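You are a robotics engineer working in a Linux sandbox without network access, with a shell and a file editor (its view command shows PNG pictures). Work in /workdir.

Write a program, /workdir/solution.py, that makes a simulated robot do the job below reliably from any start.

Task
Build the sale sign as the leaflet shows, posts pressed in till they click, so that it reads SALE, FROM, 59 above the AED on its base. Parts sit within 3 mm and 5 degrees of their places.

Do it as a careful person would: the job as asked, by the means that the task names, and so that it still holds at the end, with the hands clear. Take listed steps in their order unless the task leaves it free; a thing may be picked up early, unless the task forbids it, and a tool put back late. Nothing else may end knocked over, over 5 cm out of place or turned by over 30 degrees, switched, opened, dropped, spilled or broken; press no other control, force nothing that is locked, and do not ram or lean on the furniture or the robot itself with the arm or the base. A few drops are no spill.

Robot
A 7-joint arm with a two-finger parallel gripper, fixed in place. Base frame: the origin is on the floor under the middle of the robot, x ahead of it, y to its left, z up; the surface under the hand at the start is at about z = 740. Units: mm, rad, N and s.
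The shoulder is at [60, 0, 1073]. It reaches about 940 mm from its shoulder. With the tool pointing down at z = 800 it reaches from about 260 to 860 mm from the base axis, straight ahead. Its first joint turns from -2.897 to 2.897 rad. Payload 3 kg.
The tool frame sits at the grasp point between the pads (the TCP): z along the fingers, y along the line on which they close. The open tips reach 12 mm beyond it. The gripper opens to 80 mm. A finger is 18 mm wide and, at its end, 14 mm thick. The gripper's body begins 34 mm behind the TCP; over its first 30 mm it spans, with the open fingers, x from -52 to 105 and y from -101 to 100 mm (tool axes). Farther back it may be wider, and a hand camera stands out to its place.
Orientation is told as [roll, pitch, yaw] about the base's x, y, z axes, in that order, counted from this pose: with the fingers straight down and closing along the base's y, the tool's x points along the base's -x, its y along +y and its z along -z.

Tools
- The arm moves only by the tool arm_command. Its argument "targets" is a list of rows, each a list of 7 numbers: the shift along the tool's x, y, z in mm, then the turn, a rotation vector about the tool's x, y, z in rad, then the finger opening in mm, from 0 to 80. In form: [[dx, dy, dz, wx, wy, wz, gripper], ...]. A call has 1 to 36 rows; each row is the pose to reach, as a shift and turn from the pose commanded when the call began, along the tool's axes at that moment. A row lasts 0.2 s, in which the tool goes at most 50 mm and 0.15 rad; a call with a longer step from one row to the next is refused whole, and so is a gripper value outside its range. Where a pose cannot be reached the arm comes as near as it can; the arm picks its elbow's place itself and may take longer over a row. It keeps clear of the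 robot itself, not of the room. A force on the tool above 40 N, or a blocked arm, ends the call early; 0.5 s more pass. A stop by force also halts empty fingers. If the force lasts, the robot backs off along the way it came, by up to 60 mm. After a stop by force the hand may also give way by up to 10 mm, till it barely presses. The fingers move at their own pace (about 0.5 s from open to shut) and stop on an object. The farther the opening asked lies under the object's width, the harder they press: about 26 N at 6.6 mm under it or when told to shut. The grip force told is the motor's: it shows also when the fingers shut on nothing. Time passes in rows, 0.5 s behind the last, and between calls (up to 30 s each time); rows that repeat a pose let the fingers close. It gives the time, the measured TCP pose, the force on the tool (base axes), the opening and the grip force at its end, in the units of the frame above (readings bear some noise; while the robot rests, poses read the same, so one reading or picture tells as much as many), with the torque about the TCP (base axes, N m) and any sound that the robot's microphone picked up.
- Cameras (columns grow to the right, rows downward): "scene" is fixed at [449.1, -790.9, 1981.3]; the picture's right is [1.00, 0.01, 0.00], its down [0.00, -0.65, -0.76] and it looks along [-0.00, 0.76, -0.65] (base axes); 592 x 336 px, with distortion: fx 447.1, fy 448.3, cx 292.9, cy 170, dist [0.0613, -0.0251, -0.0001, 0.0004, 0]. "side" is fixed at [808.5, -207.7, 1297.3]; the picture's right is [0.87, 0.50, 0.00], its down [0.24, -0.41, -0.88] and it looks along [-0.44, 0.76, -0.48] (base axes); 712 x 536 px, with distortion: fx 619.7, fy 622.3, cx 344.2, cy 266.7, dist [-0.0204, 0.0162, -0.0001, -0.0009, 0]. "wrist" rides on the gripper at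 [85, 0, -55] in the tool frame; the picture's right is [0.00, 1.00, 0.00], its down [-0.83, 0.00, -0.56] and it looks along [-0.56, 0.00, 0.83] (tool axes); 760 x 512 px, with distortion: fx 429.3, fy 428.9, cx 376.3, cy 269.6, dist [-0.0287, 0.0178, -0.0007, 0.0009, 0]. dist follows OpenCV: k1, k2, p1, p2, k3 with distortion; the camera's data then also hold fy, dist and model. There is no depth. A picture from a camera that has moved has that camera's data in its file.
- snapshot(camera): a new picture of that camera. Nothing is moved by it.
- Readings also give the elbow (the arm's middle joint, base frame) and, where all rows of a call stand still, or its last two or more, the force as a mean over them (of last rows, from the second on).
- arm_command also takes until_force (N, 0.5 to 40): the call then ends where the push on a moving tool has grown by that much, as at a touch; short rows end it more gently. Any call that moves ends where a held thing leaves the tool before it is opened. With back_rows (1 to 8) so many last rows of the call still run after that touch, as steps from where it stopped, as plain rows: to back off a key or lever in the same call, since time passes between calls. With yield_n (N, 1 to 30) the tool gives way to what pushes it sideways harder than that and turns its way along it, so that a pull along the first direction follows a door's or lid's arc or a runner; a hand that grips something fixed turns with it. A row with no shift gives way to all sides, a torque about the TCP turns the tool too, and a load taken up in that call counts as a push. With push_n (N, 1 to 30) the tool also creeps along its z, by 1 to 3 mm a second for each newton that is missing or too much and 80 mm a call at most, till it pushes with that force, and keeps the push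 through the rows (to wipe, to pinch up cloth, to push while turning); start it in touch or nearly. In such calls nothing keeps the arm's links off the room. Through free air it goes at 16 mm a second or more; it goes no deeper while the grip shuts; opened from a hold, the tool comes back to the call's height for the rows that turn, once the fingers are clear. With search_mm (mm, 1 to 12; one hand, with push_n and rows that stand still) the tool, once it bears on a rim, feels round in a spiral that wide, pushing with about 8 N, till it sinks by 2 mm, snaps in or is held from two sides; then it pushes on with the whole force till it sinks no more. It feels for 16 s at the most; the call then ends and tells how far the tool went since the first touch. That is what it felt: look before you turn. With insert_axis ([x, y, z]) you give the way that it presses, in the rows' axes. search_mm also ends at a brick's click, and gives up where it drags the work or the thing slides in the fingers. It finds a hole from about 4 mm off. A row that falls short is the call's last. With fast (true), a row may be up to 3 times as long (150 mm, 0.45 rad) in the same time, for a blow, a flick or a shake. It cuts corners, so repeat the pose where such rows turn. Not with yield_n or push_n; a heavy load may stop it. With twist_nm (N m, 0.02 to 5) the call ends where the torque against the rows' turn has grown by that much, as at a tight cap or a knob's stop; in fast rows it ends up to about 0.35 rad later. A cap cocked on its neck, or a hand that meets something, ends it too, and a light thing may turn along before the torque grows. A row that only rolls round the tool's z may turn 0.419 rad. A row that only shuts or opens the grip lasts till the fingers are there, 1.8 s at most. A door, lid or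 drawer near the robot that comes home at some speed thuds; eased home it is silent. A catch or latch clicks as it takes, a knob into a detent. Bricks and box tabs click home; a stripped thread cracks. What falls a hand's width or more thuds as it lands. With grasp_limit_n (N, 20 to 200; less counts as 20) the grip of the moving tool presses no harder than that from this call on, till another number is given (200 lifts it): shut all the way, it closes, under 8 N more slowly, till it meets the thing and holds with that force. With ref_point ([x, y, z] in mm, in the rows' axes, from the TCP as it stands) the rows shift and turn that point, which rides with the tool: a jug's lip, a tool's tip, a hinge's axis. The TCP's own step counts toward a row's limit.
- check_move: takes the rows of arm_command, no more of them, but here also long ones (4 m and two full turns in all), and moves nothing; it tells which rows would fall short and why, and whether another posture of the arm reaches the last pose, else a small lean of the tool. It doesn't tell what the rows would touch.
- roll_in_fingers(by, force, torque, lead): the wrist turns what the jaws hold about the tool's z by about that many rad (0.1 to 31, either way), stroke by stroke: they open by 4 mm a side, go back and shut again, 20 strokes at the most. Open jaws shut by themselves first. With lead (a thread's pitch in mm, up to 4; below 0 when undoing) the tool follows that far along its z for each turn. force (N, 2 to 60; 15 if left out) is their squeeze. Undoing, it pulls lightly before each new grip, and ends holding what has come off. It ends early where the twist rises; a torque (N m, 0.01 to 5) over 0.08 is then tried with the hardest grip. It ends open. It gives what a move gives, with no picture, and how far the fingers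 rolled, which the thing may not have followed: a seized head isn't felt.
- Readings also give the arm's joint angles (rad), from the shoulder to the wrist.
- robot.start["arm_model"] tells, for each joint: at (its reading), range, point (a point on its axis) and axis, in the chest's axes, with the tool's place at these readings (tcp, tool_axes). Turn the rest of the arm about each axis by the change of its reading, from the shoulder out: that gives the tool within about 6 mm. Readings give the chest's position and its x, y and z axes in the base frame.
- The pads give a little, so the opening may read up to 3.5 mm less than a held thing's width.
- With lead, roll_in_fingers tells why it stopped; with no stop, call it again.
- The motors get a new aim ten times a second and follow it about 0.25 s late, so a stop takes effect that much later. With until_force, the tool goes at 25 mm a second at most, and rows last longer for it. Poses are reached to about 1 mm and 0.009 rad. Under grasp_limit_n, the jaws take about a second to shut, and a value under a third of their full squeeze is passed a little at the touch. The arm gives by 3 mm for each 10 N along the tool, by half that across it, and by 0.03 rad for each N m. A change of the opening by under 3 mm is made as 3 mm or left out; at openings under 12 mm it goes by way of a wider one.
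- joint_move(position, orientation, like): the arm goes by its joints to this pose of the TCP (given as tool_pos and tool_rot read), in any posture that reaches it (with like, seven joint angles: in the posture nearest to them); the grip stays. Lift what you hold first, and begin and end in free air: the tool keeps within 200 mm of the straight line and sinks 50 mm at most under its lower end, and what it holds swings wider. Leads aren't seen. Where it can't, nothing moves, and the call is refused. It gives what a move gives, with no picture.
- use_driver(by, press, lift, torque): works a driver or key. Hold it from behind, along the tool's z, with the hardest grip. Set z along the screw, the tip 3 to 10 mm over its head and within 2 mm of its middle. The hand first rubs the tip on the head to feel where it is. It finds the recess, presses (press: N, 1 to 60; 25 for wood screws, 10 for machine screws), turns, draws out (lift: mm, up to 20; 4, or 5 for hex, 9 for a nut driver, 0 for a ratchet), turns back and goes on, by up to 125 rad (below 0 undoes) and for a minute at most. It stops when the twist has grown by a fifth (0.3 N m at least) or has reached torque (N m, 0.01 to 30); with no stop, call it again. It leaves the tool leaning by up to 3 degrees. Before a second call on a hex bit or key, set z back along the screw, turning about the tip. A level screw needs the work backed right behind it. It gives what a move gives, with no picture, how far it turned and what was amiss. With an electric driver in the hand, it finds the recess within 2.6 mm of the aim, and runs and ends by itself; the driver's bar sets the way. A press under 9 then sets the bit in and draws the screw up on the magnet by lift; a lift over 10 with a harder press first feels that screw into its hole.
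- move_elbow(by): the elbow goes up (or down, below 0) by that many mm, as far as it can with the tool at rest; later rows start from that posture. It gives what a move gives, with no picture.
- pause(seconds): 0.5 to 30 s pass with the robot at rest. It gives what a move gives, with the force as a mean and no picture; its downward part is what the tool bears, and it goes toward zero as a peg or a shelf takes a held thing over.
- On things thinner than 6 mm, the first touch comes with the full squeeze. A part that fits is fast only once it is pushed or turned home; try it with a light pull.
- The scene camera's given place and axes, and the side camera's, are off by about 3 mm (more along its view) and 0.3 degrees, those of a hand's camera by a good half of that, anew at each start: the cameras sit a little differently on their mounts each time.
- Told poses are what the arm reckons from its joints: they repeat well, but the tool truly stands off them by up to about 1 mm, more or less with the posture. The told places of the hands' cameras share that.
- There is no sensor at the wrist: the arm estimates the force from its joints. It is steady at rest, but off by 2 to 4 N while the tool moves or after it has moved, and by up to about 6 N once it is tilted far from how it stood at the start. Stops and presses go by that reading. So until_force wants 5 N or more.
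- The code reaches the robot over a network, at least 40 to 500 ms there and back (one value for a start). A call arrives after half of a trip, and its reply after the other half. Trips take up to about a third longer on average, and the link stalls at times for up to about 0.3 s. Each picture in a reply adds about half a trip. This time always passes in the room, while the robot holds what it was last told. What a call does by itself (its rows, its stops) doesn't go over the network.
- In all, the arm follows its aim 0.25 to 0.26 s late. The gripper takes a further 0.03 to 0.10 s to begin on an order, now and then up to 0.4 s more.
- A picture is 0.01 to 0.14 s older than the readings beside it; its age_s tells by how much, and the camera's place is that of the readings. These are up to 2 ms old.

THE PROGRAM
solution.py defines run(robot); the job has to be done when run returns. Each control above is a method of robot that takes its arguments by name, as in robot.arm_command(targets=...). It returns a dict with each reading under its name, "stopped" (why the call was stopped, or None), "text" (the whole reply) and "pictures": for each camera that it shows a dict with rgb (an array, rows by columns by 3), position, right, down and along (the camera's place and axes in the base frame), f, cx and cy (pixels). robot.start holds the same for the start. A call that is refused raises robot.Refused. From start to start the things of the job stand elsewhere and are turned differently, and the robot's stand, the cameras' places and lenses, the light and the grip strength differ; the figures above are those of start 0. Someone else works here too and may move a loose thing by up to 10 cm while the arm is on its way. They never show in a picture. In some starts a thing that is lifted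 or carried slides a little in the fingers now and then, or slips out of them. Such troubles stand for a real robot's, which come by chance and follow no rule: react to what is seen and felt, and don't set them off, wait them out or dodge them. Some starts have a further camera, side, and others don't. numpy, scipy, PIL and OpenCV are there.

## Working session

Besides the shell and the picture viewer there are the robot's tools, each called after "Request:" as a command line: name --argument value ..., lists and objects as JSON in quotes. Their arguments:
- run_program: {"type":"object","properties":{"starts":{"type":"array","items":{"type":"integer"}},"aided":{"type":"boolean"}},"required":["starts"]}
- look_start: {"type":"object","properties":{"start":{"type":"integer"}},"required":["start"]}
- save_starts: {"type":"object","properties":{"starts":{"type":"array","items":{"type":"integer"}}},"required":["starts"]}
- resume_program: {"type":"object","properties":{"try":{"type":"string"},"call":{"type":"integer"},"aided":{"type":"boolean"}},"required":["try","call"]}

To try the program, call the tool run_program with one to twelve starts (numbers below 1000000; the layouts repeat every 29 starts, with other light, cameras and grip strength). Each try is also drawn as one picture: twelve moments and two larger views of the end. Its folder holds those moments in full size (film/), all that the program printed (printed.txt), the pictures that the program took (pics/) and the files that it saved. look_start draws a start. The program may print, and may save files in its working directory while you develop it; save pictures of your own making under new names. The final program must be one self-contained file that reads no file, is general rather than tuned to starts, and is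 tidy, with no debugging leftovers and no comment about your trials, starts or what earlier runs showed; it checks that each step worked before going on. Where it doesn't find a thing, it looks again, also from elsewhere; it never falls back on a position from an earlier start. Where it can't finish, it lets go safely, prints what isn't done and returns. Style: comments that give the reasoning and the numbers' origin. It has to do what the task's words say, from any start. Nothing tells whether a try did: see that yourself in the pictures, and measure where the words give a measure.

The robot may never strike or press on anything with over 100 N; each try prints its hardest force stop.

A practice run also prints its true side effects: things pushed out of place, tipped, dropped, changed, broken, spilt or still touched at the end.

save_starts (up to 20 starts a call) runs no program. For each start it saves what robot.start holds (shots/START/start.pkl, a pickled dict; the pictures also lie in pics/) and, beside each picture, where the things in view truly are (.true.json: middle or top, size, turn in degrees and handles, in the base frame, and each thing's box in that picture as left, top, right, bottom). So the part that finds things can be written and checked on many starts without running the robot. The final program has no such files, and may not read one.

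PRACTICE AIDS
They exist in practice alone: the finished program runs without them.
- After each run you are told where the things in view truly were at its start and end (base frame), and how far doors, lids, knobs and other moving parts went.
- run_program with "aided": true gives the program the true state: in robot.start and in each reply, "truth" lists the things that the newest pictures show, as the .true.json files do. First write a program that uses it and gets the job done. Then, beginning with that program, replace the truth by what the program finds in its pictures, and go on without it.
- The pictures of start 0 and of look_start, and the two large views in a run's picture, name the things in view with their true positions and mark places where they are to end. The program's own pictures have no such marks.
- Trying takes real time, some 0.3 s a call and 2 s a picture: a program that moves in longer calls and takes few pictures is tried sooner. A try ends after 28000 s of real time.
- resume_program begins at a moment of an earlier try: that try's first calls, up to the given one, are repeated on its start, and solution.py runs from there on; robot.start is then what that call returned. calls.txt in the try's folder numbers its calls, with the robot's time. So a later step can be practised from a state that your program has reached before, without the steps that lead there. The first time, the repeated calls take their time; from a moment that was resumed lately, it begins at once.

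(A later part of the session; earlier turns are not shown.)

```bash
cd /workdir && cat build.sh && wc -l src/*.py dev/*.py && cat src/10_geom.py src/20_parts.py
```

```text
#!/bin/bash
cd /workdir
if [ "$1" = final ]; then cat src/*.py | grep -v '#DBG' > solution.py; else cat src/*.py dev/dbg.py $1 > solution.py; fi
python -m py_compile solution.py && wc -l solution.py
     9 src/00_head.py
    61 src/10_geom.py
   104 src/20_parts.py
   298 src/30_vision.py
   135 src/40_scene.py
   195 src/50_plan.py
   195 src/60_steps.py
    68 src/70_arm.py
   425 src/80_job.py
    12 dev/common.py
     6 dev/crop.py
    29 dev/dbg.py
   129 dev/ef.py
    11 dev/exp1.py
    18 dev/g1.py
    39 dev/g2.py
     5 dev/lasts.py
    25 dev/lay.py
    34 dev/load.py
    23 dev/mkexp.py
    11 dev/sheet.py
     5 dev/show.py
    18 dev/t1.py
    17 dev/t_balls.py
    31 dev/t_dims.py
    10 dev/t_held.py
    11 dev/t_plan.py
    11 dev/t_route.py
    25 dev/t_shift.py
    13 dev/t_slip.py
    12 dev/t_surv.py
    17 dev/world.py
     8 dev/zoom.py
  2010 total
# ----------------------------------------------------------------------------
# Rigid poses (4 x 4 matrices)
# ----------------------------------------------------------------------------

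UP = np.array([0.0, 0.0, 1.0])
FINGERS_DOWN = np.diag([-1.0, 1.0, -1.0])   # the tool's axes at roll = pitch = yaw = 0
inv = np.linalg.inv
norm = np.linalg.norm


def pose(position=(0, 0, 0), axes=None):
    T = np.eye(4)
    T[:3, 3] = position
    if axes is not None:
        u, _, vt = np.linalg.svd(axes)       # told axes are rounded: square them up
        T[:3, :3] = u @ vt
    return T


def twist(v):
    """The pose made of a shift v[:3] and a rotation vector v[3:]."""
    T = np.eye(4)
    T[:3, 3] = v[:3]
    T[:3, :3] = cv2.Rodrigues(np.array(v[3:], float))[0]
    return T


def untwist(T):
    return np.r_[T[:3, 3], Rotation.from_matrix(T[:3, :3]).as_rotvec()]


def at(x=0.0, y=0.0, z=0.0, yaw=0.0):
    return twist([x, y, z, 0, 0, yaw])


def yaw_of(T):
    return float(np.arctan2(T[1, 0], T[0, 0]))


def wrap(angle):
    return (angle + np.pi) % (2 * np.pi) - np.pi


def carry(T, points):
    return np.asarray(points, float) @ T[:3, :3].T + T[:3, 3]


def raised(T, height):
    return at(z=height) @ T


def between(A, B, share):
    """The pose that lies this share of the straight way from A to B."""
    return A @ twist(untwist(inv(A) @ B) * share)


def hand_pose(x, y, z, yaw=0.0, pitch=0.0, roll=0.0):
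    """Fingers down, closing along the y of a frame turned by yaw; the camera is on its -x side."""
    return at(x, y, z, yaw) @ twist([0, 0, 0, 0, pitch, 0]) @ twist([0, 0, 0, roll, 0, 0]) @ pose(axes=FINGERS_DOWN)


# ----------------------------------------------------------------------------
# The kit. Sizes (mm) are measured on the parts; where they lie is found anew.
# ----------------------------------------------------------------------------

TABLE = 740.0


def box(x, y, z):
    """Bounds (2 x 3) from three pairs; a single number is a half width."""
    return np.array([(-s, s) if np.isscalar(s) else sorted(s) for s in (x, y, z)], float).T


def grid(*axes):
    return np.stack(np.meshgrid(*axes, indexing="ij"), -1).reshape(-1, len(axes)).astype(float)


def skin(boxes, step):
    """Points all over the faces of the boxes."""
    points = []
    for low, high in boxes:
        p = grid(*[np.linspace(a, b, int(np.ceil((b - a) / step)) + 1) for a, b in zip(low, high)])
        points.append(p[((p == low) | (p == high)).any(1)])
    return np.vstack(points)


class Shape:
    """A union of boxes: `boxes` give the edges that a camera sees, `hull` the room it takes."""

    def __init__(self, boxes, hull=None, step=4.0):
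        self.boxes = np.array(boxes)
        self.hull = self.boxes if hull is None else np.array(hull)
        self.skin = skin(self.hull, 8)
        self.low, self.high = self.hull[:, 0].min(0), self.hull[:, 1].max(0)
        unit, rows = np.eye(3), []
        for b, k, i, j in itertools.product(self.boxes, range(3), (0, 1), (0, 1)):
            u, v, length = (k + 1) % 3, (k + 2) % 3, b[1, k] - b[0, k]
            count = max(4, int(length / step))       # short edges tell as much as long ones
            inset = min(length * 0.35, step / 2)
            p = np.zeros((count, 3))
            p[:, k], p[:, u], p[:, v] = np.linspace(b[0, k] + inset, b[1, k] - inset, count), b[i, u], b[j, v]
            # Where boxes meet flush there is no edge to see.
            out_u, out_v = 0.1 * (2 * i - 1) * unit[u], 0.1 * (2 * j - 1) * unit[v]
            one, other, both = (self.holds(p + d) for d in (out_u - out_v, out_v - out_u, out_u + out_v))
            p = p[~(one | other | both) | ((one != other) & both)]
            rows.append(np.c_[p, np.tile(unit[k], (len(p), 1))])
        self.edge, self.along = np.hsplit(np.vstack(rows), 2)

    def holds(self, points):
        p = points[:, None]
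        return ((p > self.boxes[:, 0]) & (p < self.boxes[:, 1])).all(-1).any(1)


def socket_block(half_x, half_y, z, sockets):
    """A block along x with a 16 x 12 socket at each of these places."""
    ends = [-half_x] + [x + side for x in sockets for side in (-8, 8)] + [half_x]
    return ([box(half_x, (side * 6, side * half_y), z) for side in (-1, 1)]
            + [box(ends[i:i + 2], 6, z) for i in range(0, len(ends), 2)])


def post_shape(height, pin):
    """An H section with a groove to either side, counted from the shoulder over its tenon."""
    tenon = box(7.5, 5.5, (-TENON, 0))
    return Shape([box(11, (2, 8), (0, height)), box(11, (-8, -2), (0, height)), box(5, 2, (0, height)), tenon],
                 [box(11, 8, (0, height)), tenon, box(3.5, 3.5, (0, height + pin))], step=3)


TENON, PIN = 18.0, 13.0
LONG, SHORT = 192.0, 98.0               # the posts from shoulder to top
BASE_TOP, HOLDER_TOP, RACK_FLOOR, RAIL_TOP = 34.0, 29.0, 8.0, 22.0
POST_X = 82.0                           # the outer sockets of the base, and the bar's holes
HOLDER_X = 60.0
SLOTS = (-62.5, -2.5, 62.5)             # the rack's slots, from its front to its back

# The things on the table have their origin on it, under their middle, and face their own -y.
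BASE = Shape([box(110, 50, (0, 12.5))] + socket_block(100, 20, (12.5, BASE_TOP), (-POST_X, 0, POST_X)),
             [box(110, 50, (0, 12.5)), box(100, 20, (0, BASE_TOP))])
HOLDER = Shape([box(100, 35, (0, 10)), box(90, 20, (10, HOLDER_TOP))])
RACK = Shape([box(124.5, 87, (0, RACK_FLOOR))]
             + [box(124.5, (y + side * 2.5, y + side * 10), (RACK_FLOOR, RAIL_TOP)) for y in SLOTS for side in (-1, 1)],
             [box(125, 87.5, (0, RACK_FLOOR))] + [box(125, (y - 10.5, y + 10.5), (0, RAIL_TOP)) for y in SLOTS], step=6)
BAR = Shape([box(98, 11, (0, 16))], step=3)
LONG_POST, SHORT_POST = post_shape(LONG, PIN), post_shape(SHORT, 0)
# Cards stand on their origin, printed on the -y face.
NUMBER, FROM, SALE = (Shape([box(w / 2, 1.5, (0, h))], step=3) for w, h in ((70, 100), (152, 40), (152, 50)))
LEAFLET_SIZE, LEAFLET_LEAN = (420.0, 297.0), 0.47     # an A3 board that leans back


class Thing:
    """A shape at a pose T: in the base frame, or in the tool frame while it is held."""

    def __init__(self, name, shape, local, on=None):
        self.name, self.shape = name, shape
        self.on, self.local = on, local     # the thing that it stands in and moves with, and its pose there
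        self.held = False

    @property
    def T(self):
        return self.local if self.on is None else self.on.T @ self.local

    @T.setter
    def T(self, T):
        self.local = T if self.on is None else inv(self.on.T) @ T
```

```bash
cd /workdir && cat src/30_vision.py
```

```text
# ----------------------------------------------------------------------------
# Seeing
# ----------------------------------------------------------------------------

# The wrist camera as told: it aims at the point 70 mm beyond the TCP.
CAMERA_SLANT = np.arctan2(85, 125)
CAMERA = twist([85, 0, -54.6, 0, -CAMERA_SLANT, 0]) @ at(yaw=np.pi / 2)


def finger_boxes(opening):
    """The fingers in the tool frame: pads, and the wider knuckles behind them."""
    return np.array([box(half, (side * (opening / 2 + inner), side * (opening / 2 + outer)), z)
                     for side in (-1, 1) for half, inner, outer, z in ((9, 0, 15, (-9, 12)), (12, 5, 27, (-36, -9)))])


def hidden(points, eye, boxes, grow):
    """Which points have one of the boxes between them and the eye."""
    way = eye - points
    way = np.where(abs(way) < 1e-9, 1e-9, way)[:, None]
    t0, t1 = (boxes[:, 0] - grow - points[:, None]) / way, (boxes[:, 1] + grow - points[:, None]) / way
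    enter, leave = np.minimum(t0, t1).max(-1), np.maximum(t0, t1).min(-1)
    return ((enter < leave) & (leave > 0.002) & (enter < 1)).any(1)


class View:
    """One picture of the wrist camera. `mount` leads from its told pose to its true one."""

    def __init__(self, picture, opening, mount):
        self.lens, self.opening, self.mount = picture, opening, mount
        self.told = pose(picture["position"], np.array([picture["right"], picture["down"], picture["along"]]).T)
        self.hand = self.told @ inv(CAMERA)
        self.image = cv2.GaussianBlur(picture["rgb"].astype(np.float32), (0, 0), 0.7)
        self.size = np.array(self.image.shape[1::-1])

    def place(self, thing, T=None):
        """The thing's pose in the camera's frame."""
        return inv((CAMERA if thing.held else self.told) @ self.mount) @ (thing.T if T is None else T)

    def pixels(self, points):
        """Camera frame to pixels, by OpenCV's lens model."""
        lens = self.lens
        k1, k2, p1, p2, k3 = lens["dist"]
        depth = np.maximum(points[..., 2], 1)
        x, y = np.clip(points[..., 0] / depth, -1.5, 1.5), np.clip(points[..., 1] / depth, -1.5, 1.5)
        r = x * x + y * y
        gain = 1 + r * (k1 + r * (k2 + r * k3))
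        return np.stack([lens["cx"] + lens["f"] * (x * gain + 2 * p1 * x * y + p2 * (r + 2 * x * x)),
                         lens["cy"] + lens["fy"] * (y * gain + p1 * (r + 2 * y * y) + 2 * p2 * x * y)], -1)

    def project(self, points):
        return self.pixels(carry(inv(self.told @ self.mount), points))

    def rays(self, pixels):
        """The camera's place and the directions of these pixels, in the base frame."""
        lens, camera = self.lens, self.told @ self.mount
        matrix = np.array([[lens["f"], 0, lens["cx"]], [0, lens["fy"], lens["cy"]], [0, 0, 1]])
        flat = cv2.undistortPoints(np.array(pixels, float)[:, None], matrix, np.array(lens["dist"], float))[:, 0]
        way = np.c_[flat, np.ones(len(flat))] @ camera[:3, :3].T
        return camera[:3, 3], way / norm(way, axis=1, keepdims=True)

    def read(self, image, pixels):
        """The image at an array of pixels (rows x columns x 2)."""
        return cv2.remap(image, pixels.astype(np.float32), None, cv2.INTER_LINEAR, borderMode=cv2.BORDER_REPLICATE)

    def shows(self, points, things):
        """Which points (camera frame) lie in the picture, with no finger and no thing before them."""
        pixels = self.pixels(points)
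        seen = ((pixels > 5) & (pixels < self.size - 6)).all(1)
        blocks = [(CAMERA @ self.mount, finger_boxes(self.opening), 1.5)]
        blocks += [(inv(self.place(thing)), thing.shape.boxes, -0.05) for thing in things]
        for T, boxes, grow in blocks:
            seen[seen] = ~hidden(carry(T, points[seen]), T[:3, 3], boxes, grow)
        return seen

    def slopes(self):
        """Products of the slopes along x and y (xx, xy, yy), summed over the colours."""
        dx, dy = (cv2.Sobel(self.image, -1, *d, scale=1 / 8) for d in ((1, 0), (0, 1)))
        return np.dstack([(dx * dx).sum(-1), (dx * dy).sum(-1), (dy * dy).sum(-1)])

    def colours(self):
        """Masks (0 or 1) by colour. All is taken relative to the table, so light and cast drop out."""
        pixels = grid(np.arange(0, self.size[0], 6), np.arange(0, self.size[1] * 0.72, 6))
        eye, way = self.rays(pixels)
        radius = norm((eye + way * (TABLE - eye[2]) / np.minimum(way[:, 2:], -0.01))[:, :2], axis=1)
        logs = np.log(cv2.GaussianBlur(self.image, (0, 0), 0.8) + 4)
        column, row = pixels[(radius > 350) & (radius < 1100)].astype(int).T
        sample = logs[row, column] if len(row) > 200 else logs[::6, ::6].reshape(-1, 3)
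        logs -= np.median(sample[sample.sum(1) >= np.median(sample.sum(1))], 0)
        light, warm, yellow = logs.mean(-1), logs[..., 0] - logs[..., 1], logs[..., 1] - logs[..., 2]
        # Typical (light, warm, yellow): black plastic (-0.9, -0.04, -0.14), wood (-0.85, 0.2, 0.3),
        # red print (-1.5, 1.0, 0), metal (-0.45, 0.04, 0.08), shadows down to (-0.4, 0, 0).
        masks = {"black": (light < -0.5) & (warm + yellow < 0.0),
                 "wood": (warm + yellow > 0.27) & (yellow > 0.12),
                 "red": (warm > 0.45) & (yellow < 0.15),
                 "table": (light > -0.25) & (abs(warm) < 0.06) & (abs(yellow) < 0.07)}
        return {name: mask.astype(np.float32) for name, mask in masks.items()}


def colour_share(views, thing, points, colour, things):
    """The share of the visible ones among these points of a thing that have the colour, and their count."""
    values = [np.zeros(0)]
    for view in views:
        p = carry(view.place(thing), points)
        p = p[view.shows(p, things)]
        if len(p):
            values.append(view.read(view.colours[colour], view.pixels(p)[None])[0])
    values = np.concatenate(values)
    return values.sum() / max(len(values), 1), len(values)


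def outline(view, thing, things):
    """The thing's edge points that the view shows: their numbers, pixels and directions in the picture."""
    T, shape = view.place(thing), thing.shape
    index = np.nonzero(view.shows(carry(T, shape.edge), things))[0]
    pixels = view.pixels(carry(T, shape.edge[index]))
    way = view.pixels(carry(T, shape.edge[index] + shape.along[index])) - pixels
    return index, pixels, way / (norm(way, axis=1, keepdims=True) + 1e-9)


def nearest_edges(view, pixels, way, reach):
    """Looks across each predicted edge point for the true edge: where it is, the normal, and a weight."""
    normal = way[:, ::-1] * (-1, 1)
    steps = np.arange(-reach - 1, reach + 1.01, 0.5)
    across = pixels[:, None] + normal[:, None] * steps[:, None]
    profile = sum(view.read(view.image, across + k * way[:, None]) for k in (-1.5, -0.5, 0.5, 1.5)) / 4
    slope = norm(profile[:, 2:] - profile[:, :-2], axis=-1)
    steps, middle = steps[2:-2], slope[:, 1:-1]
    merit = ((middle >= slope[:, :-2]) & (middle > slope[:, 2:])) * np.sqrt(middle) * np.exp(-(steps / reach) ** 2)
    best, rows = merit.argmax(1), np.arange(len(pixels))
    before, peak, after = (slope[rows, best + k] for k in range(3))
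    offset = steps[best] + np.clip(0.25 * (before - after) / np.minimum(before - 2 * peak + after, -1e-6), -0.5, 0.5)
    weight = np.clip((peak - 2.5) / 12, 0, 1) * (merit.max(1) > 0)      # grain alone gives slopes up to 2.5
    return pixels + normal * offset[:, None], normal, weight


def votes(along):
    """Weights that give the edges of each direction an equal say: long ones alone do not show a shift along them."""
    weight = along @ (1 / np.maximum(along.sum(0), 12))
    return weight / weight.sum()


def changed(thing, T, change):
    """A standing thing moves about its own origin, a held one about the point between the pads."""
    return change @ T if thing.held else T @ change


def fit_edges(views, group, spread, things, reaches=(4, 3, 2, 2), mount_spread=(0,) * 6):
    """Moves the first of a group (the rest stand in it) till all their edges lie on the picture's.

    The spreads say how far each of the six freedoms may be expected to be off; with a spread for
    the camera's mount, that is fitted too. Gives the share of the visible edge points that then
    meet an edge, and how many are visible.
    """
    thing = group[0]
    start, mount = thing.T, views[0].mount
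    spread = np.r_[spread, mount_spread]
    free = np.nonzero(spread)[0]

    def settle(x):
        change = np.zeros(12)
        change[free] = x * spread[free]
        thing.T = changed(thing, start, twist(change[:6]))
        for view in views:
            view.mount = mount @ twist(change[6:])

    def misses(x, matches):
        settle(x)
        return np.concatenate([((view.pixels(carry(view.place(member), points)) - found) * normal).sum(1)
                               for view, member, points, found, normal, _ in matches])

    x = np.zeros(len(free))
    for reach in reaches:
        settle(x)
        outlines = [(view, member, *outline(view, member, things)) for view in views for member in group]
        matches = [(view, member, member.shape.edge[index], *nearest_edges(view, pixels, way, reach))
                   for view, member, index, pixels, way in outlines if len(index)]
        if not matches:
            return 0.0, 0
        strength = np.concatenate([match[-1] for match in matches])
        miss = misses(x, matches)
        J = np.stack([(misses(x + step * 1e-3, matches) - miss) * 1e3 for step in np.eye(len(x))], 1)
        step = np.zeros(len(x))
        for _ in range(8):          # least squares that lets go of far-off points
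            weight = strength / (1 + ((miss + J @ step) / (0.25 * reach)) ** 2)
            step = np.linalg.solve(J.T @ (J * weight[:, None]) + np.eye(len(x)), -J.T @ (weight * miss) - x)
        x += step
    met = np.minimum(strength * 4, 1) * (abs(misses(x, matches)) < 1)
    return float(met @ votes(np.vstack([member.shape.along[index] for _, member, index, _, _ in outlines]))), len(met)


def search_edges(views, thing, changes, things, cost=0.0, blur=1.0):
    """Tries the thing at each of these changes of its pose and leaves it where its edges show best."""
    changes = np.array(changes, float)
    poses = np.tile(np.eye(4), (len(changes), 1, 1))
    poses[:, :3, :3], poses[:, :3, 3] = Rotation.from_rotvec(changes[:, 3:]).as_matrix(), changes[:, :3]
    poses = changed(thing, thing.T, poses)
    total, count = np.zeros(len(poses)), 0
    for view in views:
        index, _, way = outline(view, thing, things)
        keep = slice(None, None, len(index) // 400 + 1)
        index, (wx, wy) = index[keep], way[keep].T
        if len(index):
            T = view.place(thing, poses)
            pixels = view.pixels(thing.shape.edge[index] @ T[:, :3, :3].transpose(0, 2, 1) + T[:, None, :3, 3])
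            xx, xy, yy = view.read(cv2.GaussianBlur(view.slopes, (0, 0), blur), pixels).transpose(2, 0, 1)
            across, along = xx * wy * wy - 2 * xy * wx * wy + yy * wx * wx, xx * wx * wx + 2 * xy * wx * wy + yy * wy * wy
            slope = np.sqrt(np.maximum(across - along, 0))
            total += slope / (slope + 6) @ votes(thing.shape.along[index]) * len(index)
            count += len(index)
    thing.T = poses[np.argmax(total / max(count, 1) - cost)]


def flat_changes(reach, step, turn, turn_step):
    """Shifts and turns on the table, up to this reach and turn."""
    shifts, turns = np.arange(-reach, reach + 1e-6, step), np.arange(-turn, turn + 1e-6, turn_step)
    return grid(shifts, shifts, [0], [0], [0], turns)


MAP_CELL = 4.0
MAP_X, MAP_Y = np.arange(-250, 1100, MAP_CELL), np.arange(-750, 1100, MAP_CELL)


def colour_map(views, colour, height, things):
    """A plan of the table at this height: +1 where the views show the colour, -1 where not, 0 unseen."""
    points = grid(MAP_X, MAP_Y, [TABLE + height])
    total, count = np.zeros(len(points)), np.zeros(len(points))
    for view in views:
        p = carry(inv(view.told @ view.mount), points)
        seen = view.shows(p, things)
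        pixels = view.pixels(p).reshape(len(MAP_X), len(MAP_Y), 2)
        total += seen * (2 * view.read(view.colours[colour], pixels).ravel() - 1)
        count += seen
    return (total / np.maximum(count, 1)).reshape(len(MAP_X), len(MAP_Y)).astype(np.float32)


def find_patches(plan, half_x, half_y, allowed, count=3):
    """The poses at which a rectangle is best filled with the plan's colour and ringed by others."""
    radius = int((np.hypot(half_x, half_y) + 24) / MAP_CELL)
    cells = grid(*[np.arange(-radius, radius + 1) * MAP_CELL] * 2, [0])
    best, best_yaw = np.full(plan.shape, -1.0), np.zeros(plan.shape)
    for yaw in np.arange(0, np.pi, np.pi / 60):
        beyond = (abs(carry(at(yaw=-yaw), cells)[:, :2]) - (half_x, half_y)).max(1).reshape(2 * radius + 1, -1)
        inside, ring = beyond < 0, (beyond > 3) & (beyond < 20)
        score = cv2.filter2D(plan, -1, (inside / inside.sum() - ring / ring.sum()) / 2, borderType=cv2.BORDER_CONSTANT)
        best_yaw[score > best] = yaw
        best = np.maximum(best, score)
    x, y = np.meshgrid(MAP_X, MAP_Y, indexing="ij")
    best[~allowed(x, y)] = -1
    found = []
    while len(found) < count and best.max() > 0.4:
        cell = np.unravel_index(best.argmax(), best.shape)
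        found.append((float(best[cell]), at(x[cell], y[cell], TABLE, best_yaw[cell])))
        best[np.hypot(x - x[cell], y - y[cell]) < 60] = -1
    return found


def find_leaflet(views):
    """The leaflet, as an obstacle: its print is matched between views, and a leaning board laid through it."""
    sift = cv2.SIFT_create(1500)
    marks = []
    for view in views:
        keys, traits = sift.detectAndCompute(cv2.cvtColor(view.lens["rgb"], cv2.COLOR_RGB2GRAY), None)
        if len(keys) > 1:
            marks.append((*view.rays([key.pt for key in keys]), traits))
    points = [np.zeros((0, 3))]
    for (eye_a, ways_a, traits_a), (eye_b, ways_b, traits_b) in itertools.combinations(marks, 2):
        pairs = [(m.queryIdx, m.trainIdx) for m, second in cv2.BFMatcher().knnMatch(traits_a, traits_b, 2)
                 if m.distance < 0.85 * second.distance]
        if pairs and norm(eye_a - eye_b) > 60:
            a, b = ways_a[[i for i, _ in pairs]], ways_b[[j for _, j in pairs]]
            normal = np.cross(a, b)
            size = norm(normal, axis=1) + 1e-9
            depth = (np.cross(eye_b - eye_a, b) * normal).sum(1) / size ** 2
            meet = abs(normal @ (eye_b - eye_a)) / size < 4         # the two rays pass within 4 mm
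            points.append((eye_a + a * depth[:, None])[meet & (depth > 200)])
    points = np.vstack(points)
    points = points[(points[:, 2] > TABLE + 15) & (points[:, 2] < TABLE + 275)]
    best = (0, None, None, None)
    for yaw in np.arange(-np.pi, np.pi, 0.02):
        p = carry(at(z=-TABLE, yaw=-yaw), points)
        foot = p[:, 1] - p[:, 2] * np.tan(LEAFLET_LEAN)      # where the board's lower edge would be
        votes = abs(foot[:, None] - foot[::4]) < 8
        if votes.size and votes.sum(0).max() > best[0]:
            on_board = votes[:, votes.sum(0).argmax()]
            best = (on_board.sum(), yaw, np.median(foot[on_board]), p[on_board])
    count, yaw, foot, p = best
    if count < 30 or np.ptp(p[:, 2]) < 120:
        return None
    p = p[abs(p[:, 0] - np.median(p[:, 0])) < LEAFLET_SIZE[0] * 0.8]
    left, right = np.percentile(p[:, 0], (2, 98))
    # It is somewhere between the two places at which it would still cover all that was matched.
    span = (min(left, right - LEAFLET_SIZE[0] + 20), max(right, left + LEAFLET_SIZE[0] - 20))
    return Thing("leaflet", Shape([box(span, (-4, 60), (0, LEAFLET_SIZE[1] + 5))], step=50),
                 at(z=TABLE, yaw=yaw) @ twist([0, foot, 0, -LEAFLET_LEAN, 0, 0]))
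```

```bash
cd /workdir && cat src/40_scene.py
```

```text
# ----------------------------------------------------------------------------
# What is where
# ----------------------------------------------------------------------------

ON_TABLE = (5, 5, 0, 0, 0, 0.05)        # spreads for a thing that stands flat


def on_table_top(x, y):
    """Farther in is the robot's own stand; farther out, nothing could be fetched."""
    return (np.hypot(x, y) > 300) & (np.hypot(x, y) < 1080)


class Scene:
    """The things of the job, as last seen."""

    def __init__(self):
        self.base = Thing("base", BASE, None)
        self.holder = Thing("post holder", HOLDER, None)
        self.rack = Thing("card rack", RACK, None)
        self.bar = Thing("top bar", BAR, None)
        self.posts = [Thing(name, shape, at(x, 0, HOLDER_TOP), self.holder) for name, shape, x in (
            ("first long post", LONG_POST, 0), ("short post", SHORT_POST, -HOLDER_X), ("second long post", LONG_POST, HOLDER_X))]
        self.numbers = [Thing("number card", NUMBER, at(x, SLOTS[2], RACK_FLOOR), self.rack) for x in (-85, 0, 85)]
        self.strips = [Thing(name, shape, at(10, y, RACK_FLOOR), self.rack)
                       for name, shape, y in (("FROM", FROM, SLOTS[0]), ("SALE", SALE, SLOTS[1]))]
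        self.parts = self.posts + self.numbers + self.strips
        self.leaflet = None

    def things(self, but=()):
        """All that has been found."""
        every = [self.base, self.holder, self.rack, self.bar, self.leaflet] + self.parts
        return [t for t in every if t and t not in but and (t.on or t).local is not None]

    def contents(self, thing):
        return [t for t in self.things() if t.on is thing]

    @contextlib.contextmanager
    def supposing(self):
        """Things may be moved about in thought; afterwards all are back."""
        kept = [(thing, thing.on, thing.local, thing.held) for thing in self.things()]
        try:
            yield
        finally:
            for thing, *state in kept:
                thing.on, thing.local, thing.held = state

    def refine(self, views, thing, reach, step):
        """Fits a thing that stands on the table; gives the share of its edges that were met."""
        things, turn_step = self.things(), step / thing.shape.high[0]
        changes = flat_changes(reach, step, (reach // step + 1) // 2 * turn_step, turn_step)
        search_edges(views, thing, changes, things, cost=0.002 * norm(changes[:, :2], axis=1), blur=0.6 + 0.3 * step)
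        # What is pressed into the base shows its place too; in holder and rack the parts have play.
        group = [thing] + [t for t in self.posts if t.on is thing is self.base]
        share, count = fit_edges(views, group, ON_TABLE, things)
        return share if count > 30 else 0.0

    def refine_part(self, views, part):
        """Fits a part that stands in the holder or the rack; a card may lean and lie anywhere along its slot."""
        things = self.things()
        if part in self.posts:
            return fit_edges(views, [part], (0.5, 0.5, 0.5, 0.01, 0.01, 0.02), things)
        lean = np.arange(-0.15, 0.151, 0.5 / part.shape.high[2])
        search_edges(views, part, grid([0], (-1, -0.5, 0, 0.5, 1), [0], lean, [0], [0]), things)
        fit_edges(views, [part], (0, 0.7, 0, 0.02, 0, 0.01), things)
        along = grid(np.arange(-6, 6.1, 0.25), [0], [0], [0], [0], [0])
        search_edges(views, part, along, things, cost=0.01 * abs(along[:, 0]))
        return fit_edges(views, [part], (1, 0.7, 0.3, 0.02, 0, 0.01), things)

    def refine_held(self, view, part):
        """Fits the part in the hand. Between the pads it can only have sunk or swung, so that is searched for."""
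        start, spread, found = part.T, (0.7, 0.7, 0.5, 0.012, 0.006, 0.01), []
        fit_edges([view], [part], spread, [part], (6, 4, 3, 2))
        part.T = twist(untwist(part.T @ inv(start)) * (0, 1, 0, 1, 0, 1)) @ start
        square, lever = part.T, norm(carry(part.T, part.shape.skin), axis=1).max()
        changes = grid([0], [0], np.arange(-3, 16, 0.4), [0], np.arange(-0.3, 0.3, 0.5 / lever), [0])
        for slipped in (False, True):
            part.T = square
            if slipped:
                search_edges([view], part, changes, [part], cost=0.003 * np.hypot(changes[:, 2], changes[:, 4] * lever))
            share, _ = fit_edges([view], [part], spread, [part], (3, 2, 2))
            found.append((share - 0.1 * slipped, share, part.T))
        log("held", [f[1] for f in found], untwist(found[1][2] @ inv(start))[[0, 2, 4]] * (1, 1, 1e3))  #DBG
        _, share, part.T = max(found, key=lambda f: f[0])
        return share

    def locate(self, views, thing, allowed=on_table_top):
        """Looks for a thing by its colour and size, then by its edges. Tells whether it is found."""
        before, contents = thing.local, [t for t in self.parts if t.on is thing]
        plan = colour_map(views, "black" if thing in (self.base, self.bar) else "wood", 11, self.things(but=[thing] + contents))
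        best = (0.0, before)
        for score, T in find_patches(plan, *thing.shape.high[:2], allowed):
            if before is not None:      # it may have been moved, but will not have been turned round
                turns = [np.pi * (abs(yaw_of(inv(before) @ T)) > np.pi / 2)]
            else:
                turns = (0, np.pi) if contents else (0,)
            ways = []
            for turn in turns:
                thing.T = T @ at(yaw=turn)
                share = self.refine(views, thing, 16, 2)
                with self.supposing():
                    standing = [fit_edges(views, [t], (2, 2, 0, 0, 0, 0), self.things())[0] for t in contents[:5]]
                ways.append((share + np.mean(standing or [0]), share, thing.T))
            _, share, T = max(ways, key=lambda way: way[0])
            best = max(best, (score * share, T), key=lambda b: b[0])
        thing.local = best[1] if best[0] > 0.3 else before
        log("locate", thing.name, best[0])  #DBG
        return best[0] > 0.3

    def face_base(self, views):
        """Turns the base's frame so that the red label with the AED is on its -y side. Tells whether that was seen."""
        label = grid(np.linspace(-70, 40, 23), [-20.2], [19, 23, 27])
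        seen = []
        for _ in range(2):
            seen.append(colour_share(views, self.base, label, "red", self.things()))
            self.base.T = self.base.T @ at(yaw=np.pi)
        log("label", seen)  #DBG
        if seen[1][0] > seen[0][0]:
            self.base.T = self.base.T @ at(yaw=np.pi)
        return max(seen)[0] > 0.3 and min(seen)[0] < 0.15

    def read_numbers(self, views):
        """Names the cards by the two upper side strokes: 5 has the left one, 3 the right one, 9 both."""
        names = {(True, False): "5", (False, True): "3", (True, True): "9"}
        for card in self.numbers:
            fit_edges(views, [card], (3, 0.5, 0, 0.02, 0, 0), self.things())
            strokes = []
            for side in (-1, 1):
                rows = [colour_share(views, card, grid(side * np.linspace(6, 26, 21), [-1.6], [z]), "red", self.things())
                        for z in (60, 63, 66)]
                strokes.append(min(1 - red if count else 0 for red, count in rows))
            log("digit", strokes, card.local[:3, 3])  #DBG
            card.name = names.get(tuple(bool(stroke > 0.15) for stroke in strokes), "unread card")
        return {"5", "9"} <= {card.name for card in self.numbers}
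```

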